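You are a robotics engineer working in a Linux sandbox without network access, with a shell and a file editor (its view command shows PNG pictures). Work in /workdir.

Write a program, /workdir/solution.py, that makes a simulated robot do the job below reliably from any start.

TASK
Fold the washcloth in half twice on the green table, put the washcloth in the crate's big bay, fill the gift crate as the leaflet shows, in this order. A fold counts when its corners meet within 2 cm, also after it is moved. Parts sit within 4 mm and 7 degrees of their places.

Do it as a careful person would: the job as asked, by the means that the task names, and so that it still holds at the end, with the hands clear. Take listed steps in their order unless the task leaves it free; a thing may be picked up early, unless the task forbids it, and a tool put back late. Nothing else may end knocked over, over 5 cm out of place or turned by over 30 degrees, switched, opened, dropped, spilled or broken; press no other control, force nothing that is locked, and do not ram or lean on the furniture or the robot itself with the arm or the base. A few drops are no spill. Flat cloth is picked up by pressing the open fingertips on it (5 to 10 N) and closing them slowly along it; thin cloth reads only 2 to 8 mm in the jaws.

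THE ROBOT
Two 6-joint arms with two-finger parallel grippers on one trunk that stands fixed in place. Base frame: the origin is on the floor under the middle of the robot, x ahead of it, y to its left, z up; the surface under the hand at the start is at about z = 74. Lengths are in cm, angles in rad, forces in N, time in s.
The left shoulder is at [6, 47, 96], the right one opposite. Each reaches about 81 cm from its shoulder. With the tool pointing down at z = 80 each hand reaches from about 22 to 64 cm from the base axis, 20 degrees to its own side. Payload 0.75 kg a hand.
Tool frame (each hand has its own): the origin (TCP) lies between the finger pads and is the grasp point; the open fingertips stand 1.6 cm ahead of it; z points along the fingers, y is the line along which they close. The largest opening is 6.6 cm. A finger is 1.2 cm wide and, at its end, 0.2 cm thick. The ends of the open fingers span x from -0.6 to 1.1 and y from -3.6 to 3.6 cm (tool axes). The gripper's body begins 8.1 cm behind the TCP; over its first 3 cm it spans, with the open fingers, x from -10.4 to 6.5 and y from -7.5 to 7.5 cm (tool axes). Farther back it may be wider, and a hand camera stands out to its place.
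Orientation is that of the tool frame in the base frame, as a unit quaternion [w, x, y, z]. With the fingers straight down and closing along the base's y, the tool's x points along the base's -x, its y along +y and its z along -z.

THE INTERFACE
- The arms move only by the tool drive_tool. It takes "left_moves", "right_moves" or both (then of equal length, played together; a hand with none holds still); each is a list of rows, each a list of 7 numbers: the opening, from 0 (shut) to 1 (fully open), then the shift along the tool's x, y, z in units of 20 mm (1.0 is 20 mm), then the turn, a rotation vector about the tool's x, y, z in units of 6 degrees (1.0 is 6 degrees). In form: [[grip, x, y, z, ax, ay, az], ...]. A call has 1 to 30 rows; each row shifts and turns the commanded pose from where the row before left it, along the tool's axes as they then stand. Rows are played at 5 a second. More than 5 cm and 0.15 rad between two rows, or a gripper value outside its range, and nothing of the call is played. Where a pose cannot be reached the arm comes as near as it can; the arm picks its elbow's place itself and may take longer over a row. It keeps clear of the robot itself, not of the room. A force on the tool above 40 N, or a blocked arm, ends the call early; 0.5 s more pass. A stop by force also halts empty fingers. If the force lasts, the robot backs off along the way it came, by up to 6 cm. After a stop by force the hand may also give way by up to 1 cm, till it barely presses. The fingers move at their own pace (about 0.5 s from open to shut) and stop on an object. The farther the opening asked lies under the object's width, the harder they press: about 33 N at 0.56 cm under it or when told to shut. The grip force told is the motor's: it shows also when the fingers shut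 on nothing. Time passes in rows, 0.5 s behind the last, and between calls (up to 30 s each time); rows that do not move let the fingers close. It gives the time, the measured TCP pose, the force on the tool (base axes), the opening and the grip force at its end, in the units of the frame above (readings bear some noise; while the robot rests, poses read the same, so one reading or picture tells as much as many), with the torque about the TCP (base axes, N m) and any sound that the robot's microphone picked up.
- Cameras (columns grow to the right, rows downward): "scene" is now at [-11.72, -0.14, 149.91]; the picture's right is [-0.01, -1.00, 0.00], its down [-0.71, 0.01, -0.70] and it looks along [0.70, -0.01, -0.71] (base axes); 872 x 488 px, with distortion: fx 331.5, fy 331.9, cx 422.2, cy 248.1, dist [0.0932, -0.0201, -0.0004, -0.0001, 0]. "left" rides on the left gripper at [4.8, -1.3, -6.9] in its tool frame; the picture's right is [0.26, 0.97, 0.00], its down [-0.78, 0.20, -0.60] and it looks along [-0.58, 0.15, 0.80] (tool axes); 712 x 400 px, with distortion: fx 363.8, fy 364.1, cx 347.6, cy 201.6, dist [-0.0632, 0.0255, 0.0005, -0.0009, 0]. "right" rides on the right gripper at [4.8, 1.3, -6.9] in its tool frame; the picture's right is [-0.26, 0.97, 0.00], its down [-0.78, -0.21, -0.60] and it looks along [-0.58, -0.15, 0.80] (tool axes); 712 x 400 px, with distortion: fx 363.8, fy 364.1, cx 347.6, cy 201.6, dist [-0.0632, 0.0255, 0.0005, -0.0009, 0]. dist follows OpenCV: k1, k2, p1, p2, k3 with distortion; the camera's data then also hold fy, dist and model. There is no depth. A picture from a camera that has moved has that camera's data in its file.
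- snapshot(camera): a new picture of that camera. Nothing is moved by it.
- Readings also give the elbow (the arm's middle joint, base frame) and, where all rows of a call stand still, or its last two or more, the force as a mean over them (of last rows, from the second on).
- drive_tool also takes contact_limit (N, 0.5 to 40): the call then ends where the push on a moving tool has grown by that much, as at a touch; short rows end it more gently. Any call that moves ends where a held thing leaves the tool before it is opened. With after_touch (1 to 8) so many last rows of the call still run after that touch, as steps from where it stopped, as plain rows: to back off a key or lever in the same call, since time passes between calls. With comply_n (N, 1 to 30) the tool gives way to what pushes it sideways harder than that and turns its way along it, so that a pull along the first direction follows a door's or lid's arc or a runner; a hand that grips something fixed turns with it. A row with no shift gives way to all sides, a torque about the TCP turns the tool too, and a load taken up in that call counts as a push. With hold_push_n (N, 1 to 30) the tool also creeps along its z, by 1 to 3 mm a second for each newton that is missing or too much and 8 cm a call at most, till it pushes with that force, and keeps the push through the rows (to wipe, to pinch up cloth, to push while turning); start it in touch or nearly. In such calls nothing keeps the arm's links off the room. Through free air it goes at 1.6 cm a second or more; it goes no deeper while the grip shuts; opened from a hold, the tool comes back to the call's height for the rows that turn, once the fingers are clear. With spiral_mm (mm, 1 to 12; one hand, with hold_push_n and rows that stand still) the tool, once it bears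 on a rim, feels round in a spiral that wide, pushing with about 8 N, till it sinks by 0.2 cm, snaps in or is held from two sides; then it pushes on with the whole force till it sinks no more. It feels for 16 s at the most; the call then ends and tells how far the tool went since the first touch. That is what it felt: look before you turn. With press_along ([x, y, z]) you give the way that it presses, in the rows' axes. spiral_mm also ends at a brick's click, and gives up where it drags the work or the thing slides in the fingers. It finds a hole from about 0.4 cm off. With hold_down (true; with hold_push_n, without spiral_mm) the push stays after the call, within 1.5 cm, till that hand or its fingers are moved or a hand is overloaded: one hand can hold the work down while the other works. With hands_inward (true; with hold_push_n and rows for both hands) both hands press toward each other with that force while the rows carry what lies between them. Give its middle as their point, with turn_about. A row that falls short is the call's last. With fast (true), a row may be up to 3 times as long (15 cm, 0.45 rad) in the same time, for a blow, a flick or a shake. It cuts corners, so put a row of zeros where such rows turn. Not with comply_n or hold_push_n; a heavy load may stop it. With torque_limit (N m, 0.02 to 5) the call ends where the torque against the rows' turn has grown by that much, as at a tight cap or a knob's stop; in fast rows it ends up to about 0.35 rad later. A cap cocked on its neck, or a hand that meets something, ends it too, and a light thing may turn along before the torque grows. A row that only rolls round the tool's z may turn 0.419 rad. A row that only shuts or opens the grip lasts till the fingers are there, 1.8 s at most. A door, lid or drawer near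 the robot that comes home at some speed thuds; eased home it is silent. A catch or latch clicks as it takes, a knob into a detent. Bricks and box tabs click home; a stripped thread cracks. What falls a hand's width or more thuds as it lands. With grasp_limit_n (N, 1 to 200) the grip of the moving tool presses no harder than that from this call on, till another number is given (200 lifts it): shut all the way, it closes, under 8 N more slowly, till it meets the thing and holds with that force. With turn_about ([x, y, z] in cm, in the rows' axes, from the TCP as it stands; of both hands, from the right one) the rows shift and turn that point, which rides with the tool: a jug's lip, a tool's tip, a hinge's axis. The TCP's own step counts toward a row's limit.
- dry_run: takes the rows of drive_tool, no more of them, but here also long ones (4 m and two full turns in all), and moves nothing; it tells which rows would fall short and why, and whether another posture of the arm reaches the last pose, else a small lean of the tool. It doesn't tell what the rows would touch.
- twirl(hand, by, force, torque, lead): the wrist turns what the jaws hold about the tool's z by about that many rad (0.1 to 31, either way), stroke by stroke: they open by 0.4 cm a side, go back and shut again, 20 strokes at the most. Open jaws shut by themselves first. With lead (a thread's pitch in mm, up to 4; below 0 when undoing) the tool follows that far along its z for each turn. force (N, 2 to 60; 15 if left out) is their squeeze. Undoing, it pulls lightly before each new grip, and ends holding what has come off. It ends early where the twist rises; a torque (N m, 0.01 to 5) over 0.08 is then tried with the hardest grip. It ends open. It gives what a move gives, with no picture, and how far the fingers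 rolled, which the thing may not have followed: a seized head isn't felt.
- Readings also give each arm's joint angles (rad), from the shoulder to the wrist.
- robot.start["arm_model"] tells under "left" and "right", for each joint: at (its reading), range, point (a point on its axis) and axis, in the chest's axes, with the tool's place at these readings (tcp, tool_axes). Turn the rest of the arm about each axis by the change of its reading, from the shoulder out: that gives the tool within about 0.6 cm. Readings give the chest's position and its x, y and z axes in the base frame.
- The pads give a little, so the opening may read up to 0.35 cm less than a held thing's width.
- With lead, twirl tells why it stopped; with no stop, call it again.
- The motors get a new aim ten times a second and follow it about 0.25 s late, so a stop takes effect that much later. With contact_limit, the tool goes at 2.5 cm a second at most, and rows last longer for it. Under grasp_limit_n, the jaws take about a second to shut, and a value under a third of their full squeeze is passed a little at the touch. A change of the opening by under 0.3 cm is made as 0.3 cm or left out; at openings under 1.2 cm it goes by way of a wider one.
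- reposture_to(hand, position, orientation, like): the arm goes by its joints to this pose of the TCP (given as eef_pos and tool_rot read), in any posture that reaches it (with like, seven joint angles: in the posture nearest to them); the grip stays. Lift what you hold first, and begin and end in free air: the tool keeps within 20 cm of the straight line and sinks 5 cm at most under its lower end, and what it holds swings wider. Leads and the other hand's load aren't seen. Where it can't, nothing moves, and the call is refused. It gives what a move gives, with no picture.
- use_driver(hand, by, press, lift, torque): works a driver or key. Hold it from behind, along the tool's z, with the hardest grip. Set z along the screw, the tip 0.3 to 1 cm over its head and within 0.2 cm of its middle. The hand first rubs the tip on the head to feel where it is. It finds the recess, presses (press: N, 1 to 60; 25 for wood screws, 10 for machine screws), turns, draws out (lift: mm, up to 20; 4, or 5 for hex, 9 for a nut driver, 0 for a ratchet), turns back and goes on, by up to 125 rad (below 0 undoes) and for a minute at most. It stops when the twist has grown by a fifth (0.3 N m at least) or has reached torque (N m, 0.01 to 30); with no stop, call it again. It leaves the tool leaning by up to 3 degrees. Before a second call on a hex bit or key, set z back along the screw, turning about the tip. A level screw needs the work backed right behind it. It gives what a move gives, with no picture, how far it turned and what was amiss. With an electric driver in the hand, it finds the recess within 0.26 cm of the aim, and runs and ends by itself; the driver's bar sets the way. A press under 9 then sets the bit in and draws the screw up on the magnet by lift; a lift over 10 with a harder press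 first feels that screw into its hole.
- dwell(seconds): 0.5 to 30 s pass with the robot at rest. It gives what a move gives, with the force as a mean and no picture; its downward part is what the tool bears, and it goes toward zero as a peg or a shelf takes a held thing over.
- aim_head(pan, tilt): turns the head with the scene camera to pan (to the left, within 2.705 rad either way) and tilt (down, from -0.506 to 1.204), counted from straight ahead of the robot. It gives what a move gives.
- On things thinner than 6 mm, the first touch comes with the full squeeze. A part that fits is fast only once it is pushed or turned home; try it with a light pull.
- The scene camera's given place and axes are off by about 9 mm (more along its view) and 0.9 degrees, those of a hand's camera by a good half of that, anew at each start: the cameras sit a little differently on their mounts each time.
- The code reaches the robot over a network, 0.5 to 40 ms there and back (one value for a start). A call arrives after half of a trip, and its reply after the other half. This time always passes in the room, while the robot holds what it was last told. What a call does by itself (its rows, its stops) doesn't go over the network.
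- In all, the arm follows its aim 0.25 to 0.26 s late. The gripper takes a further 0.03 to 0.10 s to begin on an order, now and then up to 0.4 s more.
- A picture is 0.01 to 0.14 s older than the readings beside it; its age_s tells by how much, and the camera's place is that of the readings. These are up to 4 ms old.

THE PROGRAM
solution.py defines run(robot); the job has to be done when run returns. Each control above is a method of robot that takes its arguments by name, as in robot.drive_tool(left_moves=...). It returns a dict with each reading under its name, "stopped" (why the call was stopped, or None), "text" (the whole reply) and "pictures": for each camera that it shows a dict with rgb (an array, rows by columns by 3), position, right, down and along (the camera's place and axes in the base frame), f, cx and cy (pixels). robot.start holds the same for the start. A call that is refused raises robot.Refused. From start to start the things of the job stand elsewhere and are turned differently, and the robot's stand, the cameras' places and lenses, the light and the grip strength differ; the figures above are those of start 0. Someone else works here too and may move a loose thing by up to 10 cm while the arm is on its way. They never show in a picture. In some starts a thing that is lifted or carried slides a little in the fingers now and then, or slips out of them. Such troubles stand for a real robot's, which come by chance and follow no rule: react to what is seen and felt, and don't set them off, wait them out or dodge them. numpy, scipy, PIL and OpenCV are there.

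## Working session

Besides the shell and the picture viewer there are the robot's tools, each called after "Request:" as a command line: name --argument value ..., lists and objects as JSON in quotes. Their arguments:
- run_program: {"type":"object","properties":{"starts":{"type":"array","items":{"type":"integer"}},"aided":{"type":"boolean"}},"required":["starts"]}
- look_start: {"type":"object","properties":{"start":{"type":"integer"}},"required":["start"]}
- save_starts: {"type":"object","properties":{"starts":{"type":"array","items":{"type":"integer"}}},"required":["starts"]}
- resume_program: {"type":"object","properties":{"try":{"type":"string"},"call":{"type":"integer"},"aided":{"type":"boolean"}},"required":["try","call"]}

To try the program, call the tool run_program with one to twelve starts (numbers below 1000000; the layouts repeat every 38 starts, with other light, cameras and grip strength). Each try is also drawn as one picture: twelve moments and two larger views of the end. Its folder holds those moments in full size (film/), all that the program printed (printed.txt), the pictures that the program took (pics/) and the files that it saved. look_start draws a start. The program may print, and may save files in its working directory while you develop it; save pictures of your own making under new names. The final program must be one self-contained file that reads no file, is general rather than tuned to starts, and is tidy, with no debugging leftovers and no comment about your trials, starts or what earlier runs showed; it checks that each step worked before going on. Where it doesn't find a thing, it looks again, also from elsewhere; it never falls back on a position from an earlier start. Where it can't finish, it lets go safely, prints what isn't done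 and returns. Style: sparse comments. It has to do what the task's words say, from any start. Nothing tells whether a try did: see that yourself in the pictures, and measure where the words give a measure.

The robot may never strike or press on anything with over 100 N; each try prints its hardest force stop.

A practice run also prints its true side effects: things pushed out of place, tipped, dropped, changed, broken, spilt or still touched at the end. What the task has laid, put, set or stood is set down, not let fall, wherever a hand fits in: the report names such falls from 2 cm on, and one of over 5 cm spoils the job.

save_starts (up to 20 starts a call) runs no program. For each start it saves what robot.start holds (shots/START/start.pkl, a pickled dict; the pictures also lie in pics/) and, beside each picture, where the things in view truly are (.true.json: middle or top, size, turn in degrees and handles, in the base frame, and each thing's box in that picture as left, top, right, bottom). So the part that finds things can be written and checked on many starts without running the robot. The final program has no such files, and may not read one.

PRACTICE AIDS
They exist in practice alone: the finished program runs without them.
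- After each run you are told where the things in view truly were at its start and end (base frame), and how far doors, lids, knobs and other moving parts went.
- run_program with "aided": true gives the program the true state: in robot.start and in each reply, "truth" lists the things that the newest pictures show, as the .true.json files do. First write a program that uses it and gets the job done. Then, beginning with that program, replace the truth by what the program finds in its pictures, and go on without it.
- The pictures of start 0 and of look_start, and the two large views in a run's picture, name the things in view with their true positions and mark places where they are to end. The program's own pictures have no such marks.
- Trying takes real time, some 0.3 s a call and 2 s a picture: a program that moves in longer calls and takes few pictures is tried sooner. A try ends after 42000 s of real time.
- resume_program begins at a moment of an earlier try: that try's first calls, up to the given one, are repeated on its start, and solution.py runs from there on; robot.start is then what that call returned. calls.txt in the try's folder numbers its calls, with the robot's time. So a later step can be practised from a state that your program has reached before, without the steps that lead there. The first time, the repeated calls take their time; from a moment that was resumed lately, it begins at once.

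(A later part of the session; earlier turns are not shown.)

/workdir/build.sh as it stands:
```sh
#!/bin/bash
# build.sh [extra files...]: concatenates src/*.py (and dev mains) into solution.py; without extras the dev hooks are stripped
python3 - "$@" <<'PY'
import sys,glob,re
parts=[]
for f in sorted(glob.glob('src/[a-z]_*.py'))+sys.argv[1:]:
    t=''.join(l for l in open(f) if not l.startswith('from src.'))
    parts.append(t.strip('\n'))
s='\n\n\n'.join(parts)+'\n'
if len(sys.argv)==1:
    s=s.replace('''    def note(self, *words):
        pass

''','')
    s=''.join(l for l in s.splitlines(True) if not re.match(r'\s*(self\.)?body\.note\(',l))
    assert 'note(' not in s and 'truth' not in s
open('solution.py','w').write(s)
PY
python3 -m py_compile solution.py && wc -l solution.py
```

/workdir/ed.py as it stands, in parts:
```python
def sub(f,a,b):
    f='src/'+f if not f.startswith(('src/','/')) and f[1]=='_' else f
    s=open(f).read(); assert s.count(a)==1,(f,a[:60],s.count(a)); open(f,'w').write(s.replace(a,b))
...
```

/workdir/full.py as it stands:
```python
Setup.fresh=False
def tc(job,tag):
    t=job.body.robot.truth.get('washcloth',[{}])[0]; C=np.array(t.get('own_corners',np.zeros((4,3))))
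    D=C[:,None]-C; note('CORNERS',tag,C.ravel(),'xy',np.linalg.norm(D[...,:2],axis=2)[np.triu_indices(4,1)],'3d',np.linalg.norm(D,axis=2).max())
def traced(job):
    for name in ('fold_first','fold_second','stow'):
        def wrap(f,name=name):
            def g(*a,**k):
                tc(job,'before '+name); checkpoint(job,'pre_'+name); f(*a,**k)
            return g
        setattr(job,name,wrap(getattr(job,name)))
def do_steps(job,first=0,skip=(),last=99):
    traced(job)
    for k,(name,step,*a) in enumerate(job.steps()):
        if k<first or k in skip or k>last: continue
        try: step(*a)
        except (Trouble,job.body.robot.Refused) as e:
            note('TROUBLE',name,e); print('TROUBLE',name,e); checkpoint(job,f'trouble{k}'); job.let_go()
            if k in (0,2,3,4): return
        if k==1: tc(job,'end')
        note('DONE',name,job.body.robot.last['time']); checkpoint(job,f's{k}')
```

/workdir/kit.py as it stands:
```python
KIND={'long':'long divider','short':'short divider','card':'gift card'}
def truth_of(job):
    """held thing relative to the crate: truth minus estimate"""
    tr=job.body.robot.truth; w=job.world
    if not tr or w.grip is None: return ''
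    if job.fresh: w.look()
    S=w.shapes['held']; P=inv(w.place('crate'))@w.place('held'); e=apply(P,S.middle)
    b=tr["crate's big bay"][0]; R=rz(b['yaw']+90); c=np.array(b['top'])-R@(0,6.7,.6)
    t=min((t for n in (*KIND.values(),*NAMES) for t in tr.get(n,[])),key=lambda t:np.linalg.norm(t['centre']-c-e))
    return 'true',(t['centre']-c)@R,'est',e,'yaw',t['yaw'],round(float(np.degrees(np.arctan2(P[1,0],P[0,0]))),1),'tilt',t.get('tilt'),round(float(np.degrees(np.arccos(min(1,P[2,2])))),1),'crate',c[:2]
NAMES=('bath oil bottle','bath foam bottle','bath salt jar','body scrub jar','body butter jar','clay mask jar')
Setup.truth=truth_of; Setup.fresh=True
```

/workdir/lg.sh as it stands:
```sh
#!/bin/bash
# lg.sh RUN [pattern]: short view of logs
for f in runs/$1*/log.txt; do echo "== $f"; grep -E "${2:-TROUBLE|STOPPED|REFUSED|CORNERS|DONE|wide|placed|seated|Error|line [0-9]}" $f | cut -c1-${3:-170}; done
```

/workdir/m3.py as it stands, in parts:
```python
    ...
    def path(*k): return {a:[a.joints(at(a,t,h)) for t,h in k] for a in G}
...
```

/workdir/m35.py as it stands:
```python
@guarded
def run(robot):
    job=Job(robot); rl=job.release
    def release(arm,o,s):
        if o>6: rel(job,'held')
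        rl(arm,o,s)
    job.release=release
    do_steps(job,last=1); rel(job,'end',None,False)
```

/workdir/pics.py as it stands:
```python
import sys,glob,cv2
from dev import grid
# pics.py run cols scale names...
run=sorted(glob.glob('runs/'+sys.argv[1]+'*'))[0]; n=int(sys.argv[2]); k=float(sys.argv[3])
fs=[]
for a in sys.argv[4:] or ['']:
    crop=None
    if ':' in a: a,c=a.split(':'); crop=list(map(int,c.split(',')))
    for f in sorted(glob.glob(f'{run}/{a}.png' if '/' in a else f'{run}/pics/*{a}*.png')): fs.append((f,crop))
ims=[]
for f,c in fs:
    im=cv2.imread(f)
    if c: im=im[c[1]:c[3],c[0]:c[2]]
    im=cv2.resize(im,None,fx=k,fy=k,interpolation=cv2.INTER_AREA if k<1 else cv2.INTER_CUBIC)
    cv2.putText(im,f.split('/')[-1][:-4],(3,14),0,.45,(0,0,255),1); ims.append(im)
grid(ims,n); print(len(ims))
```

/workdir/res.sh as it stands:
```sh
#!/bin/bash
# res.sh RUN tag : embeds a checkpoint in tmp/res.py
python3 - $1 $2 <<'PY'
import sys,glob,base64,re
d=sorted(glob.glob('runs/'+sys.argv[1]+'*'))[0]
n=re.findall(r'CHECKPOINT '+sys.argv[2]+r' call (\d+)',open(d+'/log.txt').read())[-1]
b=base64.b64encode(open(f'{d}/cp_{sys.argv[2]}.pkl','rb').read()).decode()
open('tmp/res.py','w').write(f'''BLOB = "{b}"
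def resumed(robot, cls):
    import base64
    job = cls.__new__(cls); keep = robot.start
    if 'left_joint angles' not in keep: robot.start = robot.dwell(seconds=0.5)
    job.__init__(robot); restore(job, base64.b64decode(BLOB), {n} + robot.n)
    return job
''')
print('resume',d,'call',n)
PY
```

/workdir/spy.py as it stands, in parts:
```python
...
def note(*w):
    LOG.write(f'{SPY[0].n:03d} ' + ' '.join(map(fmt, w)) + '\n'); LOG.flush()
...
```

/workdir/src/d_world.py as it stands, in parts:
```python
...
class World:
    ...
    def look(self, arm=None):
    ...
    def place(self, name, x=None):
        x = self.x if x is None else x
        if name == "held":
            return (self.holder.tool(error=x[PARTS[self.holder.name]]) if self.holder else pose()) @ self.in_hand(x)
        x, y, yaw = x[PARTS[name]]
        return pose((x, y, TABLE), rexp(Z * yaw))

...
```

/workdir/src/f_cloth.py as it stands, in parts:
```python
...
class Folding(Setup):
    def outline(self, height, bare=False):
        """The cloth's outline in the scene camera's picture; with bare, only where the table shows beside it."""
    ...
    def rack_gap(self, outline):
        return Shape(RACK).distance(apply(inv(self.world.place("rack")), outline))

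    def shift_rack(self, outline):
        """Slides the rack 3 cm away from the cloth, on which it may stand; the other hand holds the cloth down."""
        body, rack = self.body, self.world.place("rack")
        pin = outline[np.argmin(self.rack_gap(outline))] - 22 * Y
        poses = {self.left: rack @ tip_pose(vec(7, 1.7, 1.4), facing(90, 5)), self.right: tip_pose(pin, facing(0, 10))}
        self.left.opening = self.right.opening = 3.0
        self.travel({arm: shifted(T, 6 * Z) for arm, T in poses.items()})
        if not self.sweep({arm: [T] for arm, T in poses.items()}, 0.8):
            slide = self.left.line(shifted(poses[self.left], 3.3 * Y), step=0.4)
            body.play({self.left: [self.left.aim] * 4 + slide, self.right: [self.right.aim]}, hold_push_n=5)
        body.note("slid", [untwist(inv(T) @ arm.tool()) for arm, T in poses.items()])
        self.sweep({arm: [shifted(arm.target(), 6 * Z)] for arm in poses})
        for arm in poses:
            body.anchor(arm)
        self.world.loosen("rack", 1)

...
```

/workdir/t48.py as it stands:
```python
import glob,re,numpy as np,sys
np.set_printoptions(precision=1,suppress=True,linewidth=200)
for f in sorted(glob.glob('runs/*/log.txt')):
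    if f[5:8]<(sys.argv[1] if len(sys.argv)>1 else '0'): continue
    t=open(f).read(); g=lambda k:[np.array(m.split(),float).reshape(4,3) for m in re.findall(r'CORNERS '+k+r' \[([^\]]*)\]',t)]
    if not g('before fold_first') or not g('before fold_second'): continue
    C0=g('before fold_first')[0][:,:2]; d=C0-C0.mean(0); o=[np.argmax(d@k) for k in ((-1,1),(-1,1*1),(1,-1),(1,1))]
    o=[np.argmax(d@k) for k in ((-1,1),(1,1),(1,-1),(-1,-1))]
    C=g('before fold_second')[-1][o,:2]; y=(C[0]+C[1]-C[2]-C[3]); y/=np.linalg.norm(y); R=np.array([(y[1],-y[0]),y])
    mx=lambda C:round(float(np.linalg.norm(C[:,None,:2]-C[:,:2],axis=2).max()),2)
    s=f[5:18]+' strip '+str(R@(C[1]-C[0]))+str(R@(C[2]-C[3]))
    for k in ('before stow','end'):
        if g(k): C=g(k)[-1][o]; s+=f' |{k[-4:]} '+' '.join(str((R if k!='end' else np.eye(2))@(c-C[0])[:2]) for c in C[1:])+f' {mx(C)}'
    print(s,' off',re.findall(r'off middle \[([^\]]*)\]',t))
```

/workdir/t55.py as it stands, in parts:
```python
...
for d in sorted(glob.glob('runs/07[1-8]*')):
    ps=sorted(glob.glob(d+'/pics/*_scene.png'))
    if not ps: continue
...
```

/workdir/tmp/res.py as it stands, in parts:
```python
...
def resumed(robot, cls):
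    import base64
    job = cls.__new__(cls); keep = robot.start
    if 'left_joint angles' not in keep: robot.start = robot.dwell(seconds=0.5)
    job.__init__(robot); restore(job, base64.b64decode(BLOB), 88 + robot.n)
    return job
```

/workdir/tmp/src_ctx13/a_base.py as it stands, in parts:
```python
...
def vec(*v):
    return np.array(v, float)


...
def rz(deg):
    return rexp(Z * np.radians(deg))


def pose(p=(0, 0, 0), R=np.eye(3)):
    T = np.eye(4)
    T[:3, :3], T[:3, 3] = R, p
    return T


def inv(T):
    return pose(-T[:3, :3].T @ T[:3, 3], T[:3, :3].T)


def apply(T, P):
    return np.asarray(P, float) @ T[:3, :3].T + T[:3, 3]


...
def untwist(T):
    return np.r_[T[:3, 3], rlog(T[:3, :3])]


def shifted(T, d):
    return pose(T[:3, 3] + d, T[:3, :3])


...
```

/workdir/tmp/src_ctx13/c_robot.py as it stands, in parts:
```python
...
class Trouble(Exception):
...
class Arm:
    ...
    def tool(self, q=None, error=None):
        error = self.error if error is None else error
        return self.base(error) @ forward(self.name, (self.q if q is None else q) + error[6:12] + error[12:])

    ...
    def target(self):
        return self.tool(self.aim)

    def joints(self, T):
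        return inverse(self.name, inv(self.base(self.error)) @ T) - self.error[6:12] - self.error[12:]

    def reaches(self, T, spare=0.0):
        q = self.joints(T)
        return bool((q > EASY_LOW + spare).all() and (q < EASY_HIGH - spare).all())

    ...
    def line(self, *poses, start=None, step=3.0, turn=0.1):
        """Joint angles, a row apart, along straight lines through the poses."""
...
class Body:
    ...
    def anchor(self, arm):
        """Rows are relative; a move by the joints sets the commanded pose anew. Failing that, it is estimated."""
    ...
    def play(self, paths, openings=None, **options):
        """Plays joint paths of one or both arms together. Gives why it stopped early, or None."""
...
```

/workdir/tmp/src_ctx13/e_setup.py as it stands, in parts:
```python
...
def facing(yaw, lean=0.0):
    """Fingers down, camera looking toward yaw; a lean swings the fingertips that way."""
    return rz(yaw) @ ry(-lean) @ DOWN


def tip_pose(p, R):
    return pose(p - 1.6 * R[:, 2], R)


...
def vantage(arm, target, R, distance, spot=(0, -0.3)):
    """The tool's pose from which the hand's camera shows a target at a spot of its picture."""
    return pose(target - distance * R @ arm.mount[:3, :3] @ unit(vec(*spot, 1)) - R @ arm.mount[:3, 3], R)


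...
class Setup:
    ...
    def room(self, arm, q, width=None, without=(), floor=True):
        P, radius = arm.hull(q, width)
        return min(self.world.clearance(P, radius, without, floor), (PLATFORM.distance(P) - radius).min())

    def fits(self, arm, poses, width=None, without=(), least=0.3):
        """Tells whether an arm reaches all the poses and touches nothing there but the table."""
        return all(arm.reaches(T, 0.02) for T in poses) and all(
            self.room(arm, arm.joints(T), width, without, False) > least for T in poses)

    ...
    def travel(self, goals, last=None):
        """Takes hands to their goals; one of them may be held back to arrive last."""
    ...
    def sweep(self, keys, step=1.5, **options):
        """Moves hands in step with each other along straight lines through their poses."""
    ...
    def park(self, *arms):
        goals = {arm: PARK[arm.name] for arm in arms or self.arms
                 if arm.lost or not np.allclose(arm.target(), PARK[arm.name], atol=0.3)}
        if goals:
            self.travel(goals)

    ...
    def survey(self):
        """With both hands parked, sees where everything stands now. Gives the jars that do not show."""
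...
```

```bash
cd /workdir && python3 - <<'EOF'
from ed import *
sub('f_cloth.py','''    def shift_rack(self, outline):''','''    def touch_pose(self, arm, frame):
        """The most upright pose in which the fingertips can press on a spot."""
        for lean in range(5, 45, 5):
            T = frame @ tip_pose(0 * Z, facing(0, lean))
            if self.fits(arm, [shifted(T, Z), shifted(T, 6 * Z)], 3.0, least=0.2):
                return T
        raise Trouble("the rack cannot be moved off the washcloth")

    def shift_rack(self, outline):''')
sub('f_cloth.py','''        poses = {self.left: rack @ tip_pose(vec(7, 1.7, 1.4), facing(90, 5)), self.right: tip_pose(pin, facing(0, 10))}
''','''        poses = {self.left: self.touch_pose(self.left, rack @ pose((7, 1.7, 1.4), rz(90))),
                 self.right: self.touch_pose(self.right, pose(pin))}
''')
EOF
./build.sh spy.py kit.py full.py lab2.py m35.py
```

```text
2449 solution.py
```

Request:
run_program --starts '[48,58,65]' --aided true

```text
start 48: the program ran to its end; ended at 187 s after 103 calls; force stops 0; side effects: none; picture: runs/081_start48/film.png
truly, at the start (base frame, cm): washcloth middle [47.7, 7.1, 74.4], its own corners [[33.0, 21.8, 74.3], [32.8, -7.6, 74.3], [62.1, -7.4, 74.4], [62.5, 21.6, 74.3]], 99% lying open; green table top [65.5, -3.0, 74.0], turned -90.0 degrees; crate's big bay top [38.3, -23.3, 74.6], turned -90.0 degrees; long divider middle [44.6, 31.0, 76.5], turned -108.0 degrees; short divider middle [41.3, 35.4, 76.5], turned -108.0 degrees; short divider middle [37.1, 36.8, 76.5], turned -108.0 degrees; gift card middle [36.0, 26.2, 77.2], turned -108.0 degrees; bath oil bottle middle [61.0, -31.3, 78.9], turned -81.0 degrees; bath foam bottle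 middle [68.8, -22.4, 78.9], turned -72.0 degrees; bath salt jar middle [57.5, -16.3, 77.7], turned -69.0 degrees; body scrub jar middle [61.5, -44.0, 77.7], turned -80.0 degrees; body butter jar middle [72.8, -34.3, 77.2], turned 57.0 degrees; clay mask jar middle [53.5, -24.6, 77.2], turned 78.0 degrees; gift crate middle [38.0, -30.0, 76.6], turned -90.0 degrees; divider rack middle [40.3, 32.4, 74.7], turned -108.0 degrees
truly, at the end (base frame, cm): washcloth middle [40.2, -21.2, 76.0], its own corners [[47.1, -13.8, 76.7], [46.0, -15.4, 77.6], [46.1, -14.6, 77.6], [46.1, -13.8, 77.7]], 24% lying open; green table top [65.5, -3.0, 74.0], turned -90.0 degrees; crate's big bay top [38.3, -23.3, 74.6], turned -90.0 degrees; long divider middle [43.0, 15.6, 76.5], turned -120.0 degrees; short divider middle [40.7, 20.6, 76.5], turned -120.0 degrees; short divider middle [36.7, 22.7, 76.5], turned -120.0 degrees; gift card middle [33.5, 12.5, 77.2], turned -120.0 degrees; bath oil bottle middle [61.0, -31.3, 78.9], turned -81.0 degrees; bath foam bottle middle [68.8, -22.4, 78.9], turned -72.0 degrees; bath salt jar middle [57.5, -16.3, 77.7], turned -69.0 degrees; body scrub jar middle [61.5, -44.0, 77.7], turned -80.0 degrees; body butter jar middle [72.8, -34.3, 77.2], turned 57.0 degrees; clay mask jar middle [53.5, -24.6, 77.2], turned 78.0 degrees; gift crate middle [38.0, -30.0, 76.6], turned -90.0 degrees; divider rack middle [39.2, 17.6, 74.7], turned -120.0 degrees

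start 58: the program ran to its end; ended at 163 s after 105 calls; force stops 0; side effects: none; picture: runs/081_start58/film.png
truly, at the start (base frame, cm): washcloth middle [45.9, 6.7, 74.4], its own corners [[31.1, 21.4, 74.3], [31.2, -8.2, 74.3], [60.5, -7.6, 74.4], [60.5, 21.4, 74.3]], 98% lying open; green table top [65.5, -3.0, 74.0], turned -90.0 degrees; crate's big bay top [38.3, -23.3, 74.6], turned -90.0 degrees; long divider middle [43.2, 33.6, 76.5], turned -70.0 degrees; short divider middle [37.9, 35.1, 76.5], turned -70.0 degrees; short divider middle [33.7, 33.5, 76.5], turned -70.0 degrees; gift card middle [39.5, 24.6, 77.2], turned -70.0 degrees; bath oil bottle middle [71.5, -27.5, 78.9], turned -86.0 degrees; bath foam bottle middle [52.9, -38.7, 78.9], turned -7.0 degrees; bath salt jar middle [61.2, -17.3, 77.7], turned -144.0 degrees; body scrub jar middle [51.7, -52.2, 77.7], turned 165.0 degrees; body butter jar middle [56.2, -27.7, 77.2], turned -59.0 degrees; clay mask jar middle [63.3, -37.9, 77.2], turned -173.0 degrees; gift crate middle [38.0, -30.0, 76.6], turned -90.0 degrees; divider rack middle [39.0, 32.1, 74.7], turned -70.0 degrees
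truly, at the end (base frame, cm): washcloth middle [40.5, -21.2, 75.9], its own corners [[46.5, -13.8, 75.5], [47.2, -15.1, 77.1], [47.0, -13.8, 77.2], [47.1, -13.8, 76.5]], 25% lying open; green table top [65.5, -3.0, 74.0], turned -90.0 degrees; crate's big bay top [38.3, -23.3, 74.6], turned -90.0 degrees; long divider middle [43.3, 33.8, 76.5], turned -70.0 degrees; short divider middle [37.9, 35.2, 76.5], turned -70.0 degrees; short divider middle [33.7, 33.6, 76.5], turned -70.0 degrees; gift card middle [39.5, 24.7, 77.2], turned -70.0 degrees; bath oil bottle middle [71.5, -27.5, 78.9], turned -86.0 degrees; bath foam bottle middle [52.9, -38.7, 78.9], turned -7.0 degrees; bath salt jar middle [61.2, -17.3, 77.7], turned -144.0 degrees; body scrub jar middle [51.7, -52.2, 77.7], turned 165.0 degrees; body butter jar middle [56.2, -27.7, 77.2], turned -59.0 degrees; clay mask jar middle [63.3, -37.9, 77.2], turned -173.0 degrees; divider rack middle [39.1, 32.2, 74.7], turned -70.0 degrees; gift crate middle [38.0, -30.0, 76.6], turned -90.0 degrees

start 65: the program ran to its end; ended at 150 s after 96 calls; force stops 0; side effects: none; picture: runs/081_start65/film.png
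truly, at the start (base frame, cm): washcloth middle [46.8, 6.9, 74.4], its own corners [[32.2, 21.8, 74.3], [31.7, -7.6, 74.3], [60.9, -7.8, 74.4], [61.8, 21.2, 74.3]], 99% lying open; green table top [65.5, -3.0, 74.0], turned -90.0 degrees; crate's big bay top [38.3, -23.3, 74.6], turned -90.0 degrees; long divider middle [49.5, 31.2, 76.5], turned -108.0 degrees; short divider middle [46.2, 35.6, 76.5], turned -108.0 degrees; short divider middle [41.9, 37.0, 76.5], turned -108.0 degrees; gift card middle [40.9, 26.4, 77.2], turned -108.0 degrees; bath oil bottle middle [65.8, -50.3, 78.9], turned 148.0 degrees; bath foam bottle middle [66.1, -8.0, 78.9], turned 111.0 degrees; bath salt jar middle [56.0, -38.0, 77.7], turned 125.0 degrees; body scrub jar middle [79.1, -39.1, 77.7], turned 106.0 degrees; body butter jar middle [62.8, -26.6, 77.2], turned 171.0 degrees; clay mask jar middle [61.7, -18.3, 77.2], turned -77.0 degrees; gift crate middle [38.0, -30.0, 76.6], turned -90.0 degrees; divider rack middle [45.2, 32.6, 74.7], turned -108.0 degrees
truly, at the end (base frame, cm): washcloth middle [40.3, -20.5, 76.1], its own corners [[46.7, -13.8, 76.0], [46.1, -14.5, 78.9], [46.3, -13.8, 79.0], [47.0, -13.8, 77.8]], 24% lying open; green table top [65.5, -3.0, 74.0], turned -90.0 degrees; crate's big bay top [38.3, -23.3, 74.6], turned -90.0 degrees; long divider middle [49.8, 32.9, 76.5], turned -109.0 degrees; short divider middle [46.4, 37.4, 76.5], turned -108.0 degrees; short divider middle [42.3, 38.8, 76.5], turned -109.0 degrees; gift card middle [41.1, 28.2, 77.2], turned -109.0 degrees; bath oil bottle middle [65.8, -50.3, 78.9], turned 148.0 degrees; bath foam bottle middle [66.1, -8.0, 78.9], turned 111.0 degrees; bath salt jar middle [56.0, -38.0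, 77.7], turned 125.0 degrees; body scrub jar middle [79.1, -39.1, 77.7], turned 106.0 degrees; body butter jar middle [62.8, -26.6, 77.2], turned 171.0 degrees; clay mask jar middle [61.7, -18.3, 77.2], turned -77.0 degrees; gift crate middle [38.0, -30.0, 76.6], turned -90.0 degrees; divider rack middle [45.5, 34.3, 74.7], turned -109.0 degrees
```

```bash
cd /workdir; python3 t48.py 081; ./lg.sh 081 "slid|crease|trailing|REL|TROUBLE|STOPPED|drawn|CORNERS before fold_f" 200; ls runs/081_start58/pics/*scene.png | tr '\n' ' ' | sed 's#runs/081_start58/pics/##g;s/_scene.png//g'; sed -n 22,36p runs/081_start58/calls.txt | tr '\n' ';'
```

```text
081_start48/l strip [2.5 1.6][0.9 1.5] |stow [0.9 1.4] [1.3 0.2] [ 0.5 -0.3] 1.82 |end [-1.  0.] [-1.  -0.8] [-1.1 -1.6] 1.94  off ['0.01 0.35']
081_start58/l strip [0.9 0.8][-0.   0.8] |stow [0.8 0.7] [0.4 0.8] [ 0.5 -0.7] 1.5 |end [0.6 0. ] [0.5 0. ] [ 0.7 -1.3] 1.48  off ['-0.04  0.25']
081_start65/l strip [0.7 1.1][0.4 1.2] |stow [0.7 1.1] [0.1 1.3] [-0.1 -0. ] 1.35 |end [0.3 0. ] [-0.4  0. ] [-0.6 -0.7] 1.14  off ['0.24 0.11']
== runs/081_start48/log.txt
025 slid ([ 0.35  1.62 -0.17  0.02 -0.03  0.02] [-0.13 -0.04  0.13 -0.01 -0.    0.  ])
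035 slid ([ 0.2   1.89 -0.16  0.01 -0.03  0.02] [-0.1   0.27  0.08 -0.01 -0.01 -0.  ])
042 CORNERS before fold_first [33.  22.7 74.3 32.8 -7.  74.3 62.  -7.4 74.4 62.7 22.4 74.3] xy [29.7  41.8  29.7  29.2  41.93 29.81] 3d 41.93
071 drawn [-0.35  4.33  0.    0.    0.   -0.06] 1.09 -15.50 0.01
073 crease high -0.25 14.76
097 trailing [ 6.52 29.74  1.3 ] 20.24
099 REL held [ 8.61 16.23  2.7 ] top [-1.89 -1.61  0.9 ] 3rd [-1.1 -0.8  0.9] 2nd [-1. -0.  1.] xy 2.48 3d 2.64 w 0.92
103 REL end [ 8.61 16.25  2.7 ] top [-1.09 -1.6   0.9 ] 3rd [-1.  -0.8  0.9] 2nd [-1. -0.  1.] xy 1.94 3d 2.14 w 6.43
== runs/081_start58/log.txt
026 slid ([-0.85  1.55 -0.04  0.03 -0.02  0.02] [ 0.04  0.28  0.09 -0.01 -0.   -0.  ])
035 slid ([-0.78  1.64 -0.04  0.03 -0.01  0.02] [ 0.17  0.26  0.07 -0.01 -0.01 -0.01])
041 CORNERS before fold_first [31.1 21.4 74.3 31.1 -8.5 74.3 60.4 -7.7 74.4 60.5 21.4 74.3] xy [29.9  41.3  29.4  29.31 41.93 29.1 ] 3d 41.93
072 drawn [-0.37  1.95  0.    0.    0.   -0.03] 1.14 -15.39 -0.09
074 crease high -0.41 14.92
099 trailing [ 7.69 29.07  1.3 ] 19.00
101 REL held [ 7.93 16.47  1.6 ] top [ 0.2 -0.9  1.8] 3rd [0.3 0.  1.7] 2nd [0.6 0.  0.9] xy 0.98 3d 2.02 w 1.36
105 REL end [ 7.93 16.47  1.5 ] top [ 0.7 -1.3  1.6] 3rd [0.5 0.  1.7] 2nd [0.6 0.  1. ] xy 1.48 3d 2.18 w 6.39
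== runs/081_start65/log.txt
025 slid ([ 0.19  1.36 -0.16  0.02 -0.03  0.02] [-0.24  0.48 -0.03 -0.01 -0.01 -0.  ])
032 CORNERS before fold_first [32.2 21.8 74.3 31.9 -7.7 74.3 61.  -7.8 74.4 61.8 21.2 74.3] xy [29.5  41.3  29.61 29.1  41.58 29.01] 3d 41.58
064 drawn [ 0.09  2.1   0.    0.    0.   -0.03] 1.08 -15.56 0.02
066 crease high -0.50 15.14
068 crease high -0.46
090 trailing [ 7.41 29.15  1.3 ] 18.42
092 REL held [ 8.45 16.01  2.  ] top [-0.8 -0.7  2.9] 3rd [-0.4  0.   3. ] 2nd [ 0.3 -0.   1.8] xy 1.30 3d 3.09 w 1.21
096 REL end [ 8.45 16.01  2.  ] top [-0.6 -0.7  2.9] 3rd [-0.4  0.   3. ] 2nd [ 0.3 -0.   1.8] xy 1.14 3d 3.04 w 6.36
000 008 027 028 039 040 051 052 057 066 073 074 081 089 091 094 096 101 102 107 115 116 118 120 123 124 22 34.6 s snapshot;23 35.5 s snapshot;24 39.8 s drive_tool;25 42.0 s drive_tool;26 45.1 s drive_tool;27 46.6 s drive_tool;28 47.4 s reposture_to;29 48.1 s reposture_to;30 53.6 s drive_tool;31 53.7 s snapshot;32 54.0 s snapshot;33 58.3 s drive_tool;34 60.4 s drive_tool;35 63.6 s drive_tool;36 65.2 s drive_tool;
```

View /workdir/runs/081_start48/film.png

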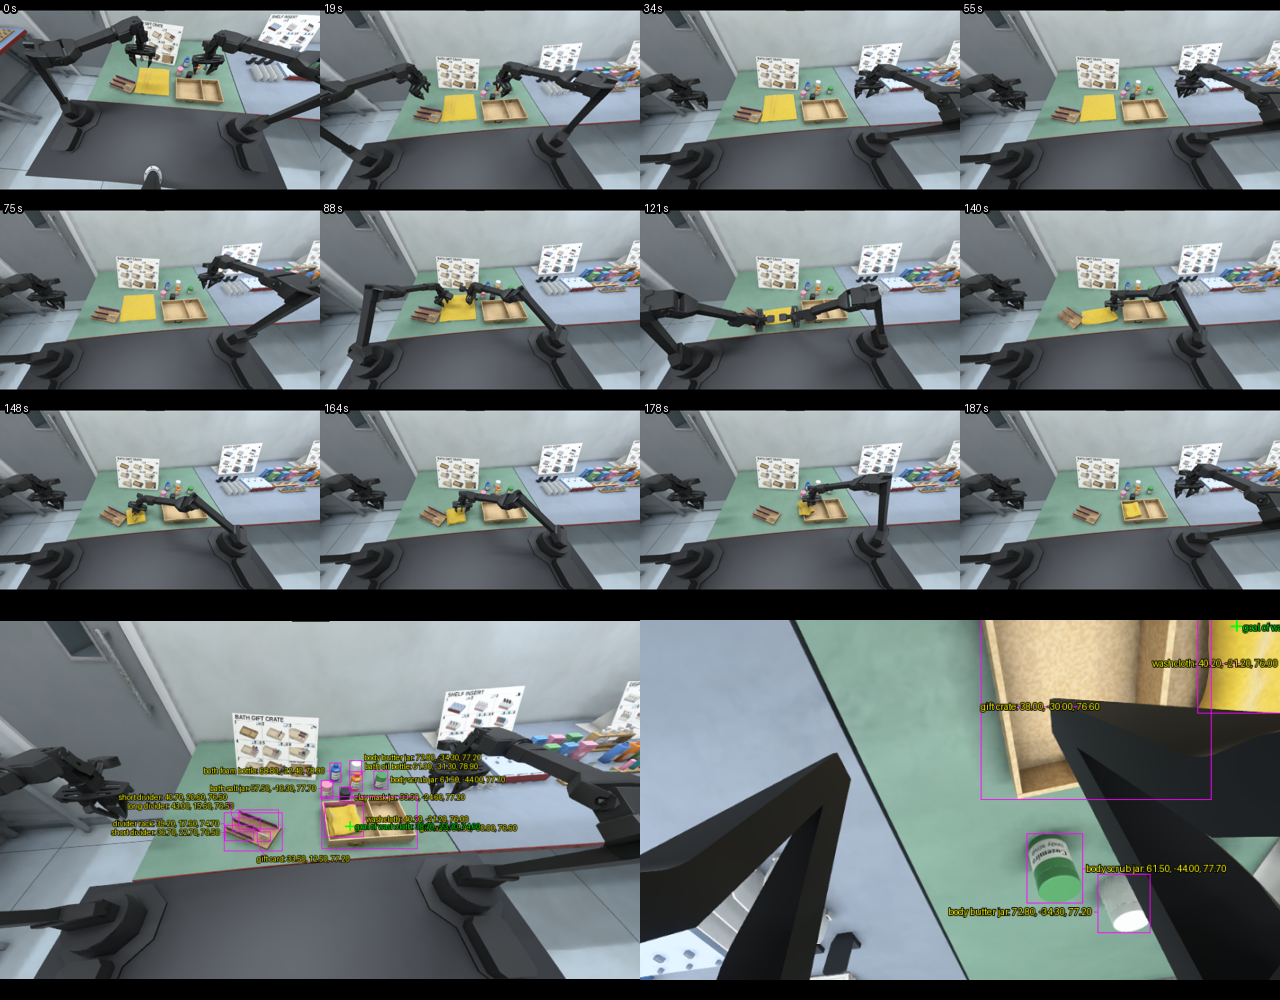

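```bash
cd /workdir
grep CHECKPOINT runs/081_start48/log.txt | head -3; cat > m38.py <<'EOF'
def rk(job,tag):
    job.world.look(); t=job.body.robot.truth; r=t['divider rack'][0]
    note('RACK',tag,r['centre'],r['yaw'],r.get('tilt'),np.array(t['washcloth'][0]['own_corners'])[:,:2].ravel(),[a.force for a in job.arms])
@guarded
def run(robot):
    job=resumed(robot,Job); Setup.fresh=False; w=job.world; L,R=job.arms; body=job.body
    job.survey(); outline=job.outline(.3); rack=w.place('rack'); rk(job,'start')
    c=apply(rack,(10.4,5.6,.4))
    for yaw,lean in ((0,-10),(-70,-5)):
        T=vantage(L,c,facing(yaw,lean),17,(0,-.45)); note(L.reaches(T),job.room(L,L.joints(T)))
        if job.fits(L,[T]): job.travel({L:T}); w.look(L)
    job.park()
    T=vantage(R,c,facing(75,30),17,(0,-.45)); note(R.reaches(T),job.room(R,R.joints(T)))
    if job.fits(R,[T]): job.travel({R:T}); w.look(R)
    job.park()
    # hold the rack, drag the cloth
    pin=outline[np.argmin(job.rack_gap(outline))]-24*Y
    poses={L:job.touch_pose(L,rack@pose((7,1.7,1.4),rz(90))),R:job.touch_pose(R,pose(pin))}
    L.opening=R.opening=3.0
    job.travel({a:shifted(T,6*Z) for a,T in poses.items()}); job.sweep({a:[T] for a,T in poses.items()},.8)
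    body.play({a:[a.aim]*4 for a in poses},hold_push_n=12); rk(job,'pressed')
    for k in range(4):
        body.play({L:[L.aim],R:R.line(shifted(R.target(),-1.2*Y),step=.3)},hold_push_n=12); note(untwist(inv(poses[R])@R.tool())); rk(job,f'drag{k}')
    job.sweep({a:[shifted(a.target(),6*Z)] for a in poses})
    for a in poses: body.anchor(a)
    job.park(); rk(job,'end')
EOF
./res.sh 081_start48 s0; ./build.sh spy.py tmp/res.py kit.py full.py m38.py
```

```text
019 CHECKPOINT s0 call 19
042 CHECKPOINT pre_fold_first call 42
060 CHECKPOINT pre_fold_second call 60
resume runs/081_start48 call 19
2415 solution.py
```

Request:
resume_program --try "081_start48" --call 19 --aided true

```text
start 48: the program ran to its end; ended at 65 s after 26 calls; force stops 0; side effects: none; picture: runs/082_start48/film.png
truly, at the start (base frame, cm): washcloth middle [47.7, 7.1, 74.4], its own corners [[33.0, 21.8, 74.3], [32.8, -7.6, 74.3], [62.1, -7.4, 74.4], [62.5, 21.6, 74.3]], 99% lying open; green table top [65.5, -3.0, 74.0], turned -90.0 degrees; crate's big bay top [38.3, -23.3, 74.6], turned -90.0 degrees; long divider middle [44.6, 31.0, 76.5], turned -108.0 degrees; short divider middle [41.3, 35.4, 76.5], turned -108.0 degrees; short divider middle [37.1, 36.8, 76.5], turned -108.0 degrees; gift card middle [36.0, 26.2, 77.2], turned -108.0 degrees; bath oil bottle middle [61.0, -31.3, 78.9], turned -81.0 degrees; bath foam bottle middle [68.8, -22.4, 78.9], turned -72.0 degrees; bath salt jar middle [57.5, -16.3, 77.7], turned -69.0 degrees; body scrub jar middle [61.5, -44.0, 77.7], turned -80.0 degrees; body butter jar middle [72.8, -34.3, 77.2], turned 57.0 degrees; clay mask jar middle [53.5, -24.6, 77.2], turned 78.0 degrees; gift crate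 middle [38.0, -30.0, 76.6], turned -90.0 degrees; divider rack middle [40.3, 32.4, 74.7], turned -108.0 degrees
truly, at the end (base frame, cm): washcloth middle [47.5, 4.6, 74.3], its own corners [[32.9, 19.0, 74.3], [33.1, -10.9, 74.3], [62.4, -9.4, 74.4], [61.7, 20.1, 74.3]], 100% lying open; green table top [65.5, -3.0, 74.0], turned -90.0 degrees; crate's big bay top [38.3, -23.3, 74.6], turned -90.0 degrees; long divider middle [44.7, 28.8, 76.5], turned -110.0 degrees; short divider middle [41.6, 33.5, 76.5], turned -110.0 degrees; short divider middle [37.3, 34.9, 76.5], turned -110.0 degrees; gift card middle [36.0, 24.3, 77.2], turned -111.0 degrees; bath oil bottle middle [61.0, -31.3, 78.9], turned -81.0 degrees; bath foam bottle middle [68.8, -22.4, 78.9], turned -72.0 degrees; bath salt jar middle [57.5, -16.3, 77.7], turned -69.0 degrees; body scrub jar middle [61.5, -44.0, 77.7], turned -80.0 degrees; body butter jar middle [72.8, -34.3, 77.2], turned 57.0 degrees; clay mask jar middle [53.5, -24.6, 77.2], turned 78.0 degrees; gift crate middle [38.0, -30.0, 76.6], turned -90.0 degrees; divider rack middle [40.5, 30.4, 74.7], turned -110.0 degrees
```

```bash
cd /workdir; ./lg.sh 082 "." 220 | grep -v -E "jar|fit|observe"; python3 pics.py 082 2 0.9 left right
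```

```text
== runs/082_start48/log.txt
023 RACK start (40.30 32.40 74.70) -108.00 0 [33.  21.8 32.8 -7.6 62.1 -7.4 62.5 21.6] ([ 2.8  0.5 -0.3] [2.6 0.  0.4])
023 True 3.00
025 True 3.00
028 False 3.00
032 RACK pressed (40.40 32.40 74.70) -108.00 0 [33.  21.8 33.2 -7.5 62.1 -7.4 62.5 21.6] ([-4.   3.5 17.4] [-4.4 -4.8 15.5])
033 [-0.14  0.07  0.14 -0.04 -0.03 -0.01]
034 RACK drag0 (40.40 32.40 74.70) -108.00 0 [33.  21.8 33.2 -7.7 62.1 -7.4 62.5 21.6] ([-1.   0.5 10.2] [3.9 7.8 8.6])
035 [-0.14 -0.62  0.13 -0.05 -0.04 -0.01]
036 RACK drag1 (40.40 32.40 74.70) -108.00 0 [33.  21.7 33.1 -8.2 62.3 -7.6 62.5 21.6] ([-3.9  3.7 17.5] [ 2.9  7.2 12.1])
037 [-0.16 -1.5   0.1  -0.06 -0.04 -0.02]
038 RACK drag2 (40.40 32.40 74.70) -108.00 0 [33.  21.  33.1 -8.9 62.5 -8.  62.5 21.5] ([-2.4  0.7 11.5] [ 3.6  7.7 13.1])
039 [-0.02 -2.17  0.07 -0.06 -0.05 -0.03]
040 RACK drag3 (40.40 32.40 74.70) -108.00 0 [33.4 20.6 33.  -9.3 62.4 -8.3 62.2 21.2] ([-3.   1.  14.5] [ 3.9 10.7 12.5])
045 RACK end (40.50 30.40 74.70) -110.00 0 [ 32.9  19.   33.1 -10.9  62.4  -9.4  61.7  20.1] ([3.3 0.6 0.2] [ 3.2 -1.2  0.6])
3
```

View /workdir/tmp/m.png

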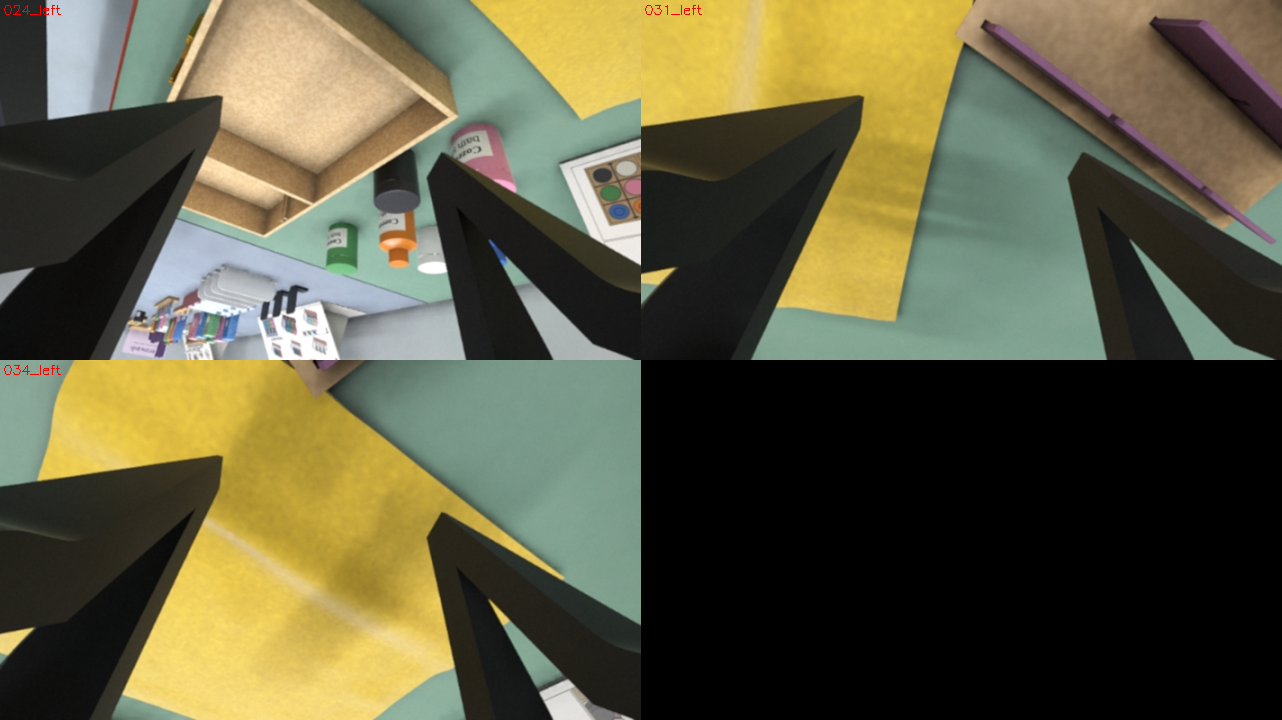

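```bash
cd /workdir && cat > m38.py <<'EOF'
def rk(job,tag):
    job.world.look(); t=job.body.robot.truth; r=t['divider rack'][0]
    note('RACK',tag,r['centre'],r['yaw'],r.get('tilt'),np.array(t['washcloth'][0]['own_corners'])[:,:2].ravel(),[a.force for a in job.arms])
@guarded
def run(robot):
    job=resumed(robot,Job); Setup.fresh=False; w=job.world; L,R=job.arms; body=job.body
    job.survey(); outline=job.outline(.3); rack=w.place('rack'); rk(job,'start')
    pin=outline[np.argmin(job.rack_gap(outline))]-17*Y
    poses={L:job.touch_pose(L,rack@pose((7,1.7,1.4),rz(90))),R:job.touch_pose(R,pose(pin))}
    L.opening=R.opening=3.0
    job.travel({a:shifted(T,6*Z) for a,T in poses.items()}); job.sweep({a:[T] for a,T in poses.items()},.8)
    body.play({a:[a.aim]*4 for a in poses},hold_push_n=14); rk(job,'pressed')
    for k,d in enumerate((3,1.5,1.5,1.5,-3)):
        body.play({L:[L.aim],R:R.line(shifted(R.target(),-d*Y),step=.3)},hold_push_n=14); note(untwist(inv(poses[R])@R.tool())); rk(job,f'drag{k}')
    job.sweep({R:[shifted(R.target(),6*Z)]}); rk(job,'up')
    job.sweep({L:[shifted(L.target(),6*Z)]})
    for a in poses: body.anchor(a)
    job.park(); rk(job,'end')
EOF
./build.sh spy.py tmp/res.py kit.py full.py m38.py
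```

```text
2407 solution.py
```

Request:
resume_program --try "081_start48" --call 19 --aided true

```text
start 48: the program ran to its end; ended at 63 s after 25 calls; force stops 0; side effects: none; picture: runs/083_start48/film.png
truly, at the start (base frame, cm): washcloth middle [47.7, 7.1, 74.4], its own corners [[33.0, 21.8, 74.3], [32.8, -7.6, 74.3], [62.1, -7.4, 74.4], [62.5, 21.6, 74.3]], 99% lying open; green table top [65.5, -3.0, 74.0], turned -90.0 degrees; crate's big bay top [38.3, -23.3, 74.6], turned -90.0 degrees; long divider middle [44.6, 31.0, 76.5], turned -108.0 degrees; short divider middle [41.3, 35.4, 76.5], turned -108.0 degrees; short divider middle [37.1, 36.8, 76.5], turned -108.0 degrees; gift card middle [36.0, 26.2, 77.2], turned -108.0 degrees; bath oil bottle middle [61.0, -31.3, 78.9], turned -81.0 degrees; bath foam bottle middle [68.8, -22.4, 78.9], turned -72.0 degrees; bath salt jar middle [57.5, -16.3, 77.7], turned -69.0 degrees; body scrub jar middle [61.5, -44.0, 77.7], turned -80.0 degrees; body butter jar middle [72.8, -34.3, 77.2], turned 57.0 degrees; clay mask jar middle [53.5, -24.6, 77.2], turned 78.0 degrees; gift crate middle [38.0, -30.0, 76.6], turned -90.0 degrees; divider rack middle [40.3, 32.4, 74.7], turned -108.0 degrees
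truly, at the end (base frame, cm): washcloth middle [48.2, 6.2, 74.3], its own corners [[33.3, 20.6, 74.3], [34.0, -9.3, 74.3], [63.1, -7.8, 74.4], [62.3, 21.7, 74.3]], 100% lying open; green table top [65.5, -3.0, 74.0], turned -90.0 degrees; crate's big bay top [38.3, -23.3, 74.6], turned -90.0 degrees; long divider middle [44.8, 30.7, 76.5], turned -108.0 degrees; short divider middle [41.5, 35.2, 76.5], turned -108.0 degrees; short divider middle [37.2, 36.6, 76.5], turned -108.0 degrees; gift card middle [36.2, 26.0, 77.2], turned -108.0 degrees; bath oil bottle middle [61.0, -31.3, 78.9], turned -81.0 degrees; bath foam bottle middle [68.8, -22.4, 78.9], turned -72.0 degrees; bath salt jar middle [57.5, -16.3, 77.7], turned -69.0 degrees; body scrub jar middle [61.5, -44.0, 77.7], turned -80.0 degrees; body butter jar middle [72.8, -34.3, 77.2], turned 57.0 degrees; clay mask jar middle [53.5, -24.6, 77.2], turned 78.0 degrees; divider rack middle [40.5, 32.1, 74.7], turned -108.0 degrees; gift crate middle [38.0, -30.0, 76.6], turned -90.0 degrees
```

```bash
cd /workdir; ./lg.sh 083 "." 220 | grep -v -E "jar|fit|observe"; python3 - <<'EOF'
import glob,os,subprocess
fs=[os.path.basename(f)[:-4]+':220,170,520,330' for f in sorted(glob.glob('runs/083*/pics/*scene.png'))][-8:]
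subprocess.run(['python3','pics.py','083','3','1.4']+fs)
EOF
```

```text
== runs/083_start48/log.txt
023 RACK start (40.30 32.40 74.70) -108.00 0 [33.  21.8 32.8 -7.6 62.1 -7.4 62.5 21.6] ([ 3.3  0.  -0.3] [ 2.6 -0.2 -0.4])
027 RACK pressed (40.40 32.40 74.70) -108.00 0 [33.1 21.8 33.1 -6.5 62.1 -7.5 62.5 21.7] ([-6.2  3.8 18.1] [-4.5 -8.  12.1])
028 [-1.02 -0.25  0.28 -0.08 -0.04 -0.02]
029 RACK drag0 (40.40 32.40 74.70) -108.00 0 [33.  21.7 33.  -6.7 62.2 -7.5 62.5 21.7] ([-5.2  3.5 17.5] [ 1.8  8.7 15.8])
030 [-1.26 -1.55  0.37 -0.09 -0.04 -0.02]
031 RACK drag1 (40.40 32.40 74.70) -108.00 0 [33.  20.8 33.8 -8.3 62.9 -7.8 62.6 21.7] ([-3.8  2.  13.1] [ 2.3  9.7 15.5])
032 [-1.08 -2.36  0.25 -0.1  -0.06 -0.02]
033 RACK drag2 (40.40 32.30 74.70) -108.00 0 [33.5 20.4 34.  -9.  63.1 -7.8 62.5 21.8] ([-5.2  2.8 16.6] [ 3.3 13.8 15. ])
034 [-0.77 -2.88  0.11 -0.12 -0.06 -0.03]
035 RACK drag3 (40.50 32.20 74.70) -108.00 0 [33.5 20.3 34.  -9.4 63.1 -7.8 62.2 21.7] ([-4.1  1.1 12.5] [ 4.9 17.6 14.5])
036 [-0.98 -2.4   0.3  -0.05 -0.04 -0.02]
037 RACK drag4 (40.50 32.10 74.70) -108.00 0 [33.5 20.3 34.  -9.4 63.1 -7.8 62.3 21.7] ([-2.9  0.8 13.1] [-5.  -2.8 18.9])
039 RACK up (40.50 32.10 74.70) -108.00 0 [33.3 20.6 34.  -9.3 63.1 -7.8 62.3 21.7] ([-4.1  1.4 14.8] [ 4.6  6.4 -2.8])
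044 RACK end (40.50 32.10 74.70) -108.00 0 [33.3 20.6 34.  -9.3 63.1 -7.8 62.3 21.7] ([ 3.  -0.3 -0.2] [ 3.1  0.2 -1.2])
8
```

View /workdir/tmp/m.png

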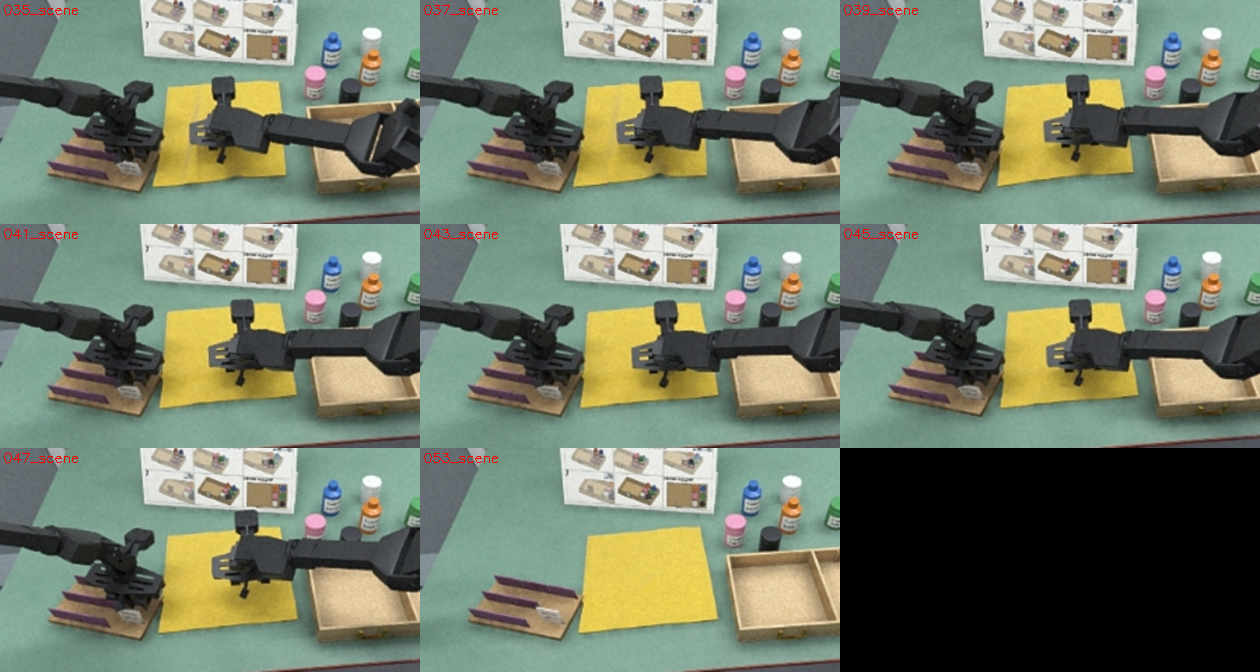

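```bash
cd /workdir && sed -i 's/hold_push_n=14/hold_push_n=25/g; s/(3,1.5,1.5,1.5,-3)/(6,2,2,2,2,-6)/; s/-17\*Y/-21*Y/' m38.py && ./build.sh spy.py tmp/res.py kit.py full.py m38.py
```

```text
2407 solution.py
```

Request:
resume_program --try "081_start48" --call 19 --aided true

```text
start 48: the program ran to its end; ended at 73 s after 28 calls; force stops 1, the hardest at 40 N; side effects: none; picture: runs/084_start48/film.png
truly, at the start (base frame, cm): washcloth middle [47.7, 7.1, 74.4], its own corners [[33.0, 21.8, 74.3], [32.8, -7.6, 74.3], [62.1, -7.4, 74.4], [62.5, 21.6, 74.3]], 99% lying open; green table top [65.5, -3.0, 74.0], turned -90.0 degrees; crate's big bay top [38.3, -23.3, 74.6], turned -90.0 degrees; long divider middle [44.6, 31.0, 76.5], turned -108.0 degrees; short divider middle [41.3, 35.4, 76.5], turned -108.0 degrees; short divider middle [37.1, 36.8, 76.5], turned -108.0 degrees; gift card middle [36.0, 26.2, 77.2], turned -108.0 degrees; bath oil bottle middle [61.0, -31.3, 78.9], turned -81.0 degrees; bath foam bottle middle [68.8, -22.4, 78.9], turned -72.0 degrees; bath salt jar middle [57.5, -16.3, 77.7], turned -69.0 degrees; body scrub jar middle [61.5, -44.0, 77.7], turned -80.0 degrees; body butter jar middle [72.8, -34.3, 77.2], turned 57.0 degrees; clay mask jar middle [53.5, -24.6, 77.2], turned 78.0 degrees; gift crate middle [38.0, -30.0, 76.6], turned -90.0 degrees; divider rack middle [40.3, 32.4, 74.7], turned -108.0 degrees
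truly, at the end (base frame, cm): washcloth middle [47.9, 5.4, 74.5], its own corners [[33.1, 19.2, 74.3], [38.9, -9.2, 74.3], [61.2, -9.5, 74.4], [61.5, 20.2, 74.3]], 89% lying open; green table top [65.5, -3.0, 74.0], turned -90.0 degrees; crate's big bay top [38.3, -23.3, 74.6], turned -90.0 degrees; long divider middle [45.5, 28.1, 76.5], turned -114.0 degrees; short divider middle [42.5, 33.1, 76.5], turned -114.0 degrees; short divider middle [38.7, 34.6, 76.5], turned -114.0 degrees; gift card middle [36.5, 24.3, 77.2], turned -114.0 degrees; bath oil bottle middle [61.0, -31.3, 78.9], turned -81.0 degrees; bath foam bottle middle [68.8, -22.4, 78.9], turned -72.0 degrees; bath salt jar middle [57.5, -16.3, 77.7], turned -69.0 degrees; body scrub jar middle [61.5, -44.0, 77.7], turned -80.0 degrees; body butter jar middle [72.8, -34.3, 77.2], turned 57.0 degrees; clay mask jar middle [53.5, -24.6, 77.2], turned 78.0 degrees; gift crate middle [38.0, -30.0, 76.6], turned -90.0 degrees; divider rack middle [41.4, 30.1, 74.7], turned -114.0 degrees
```

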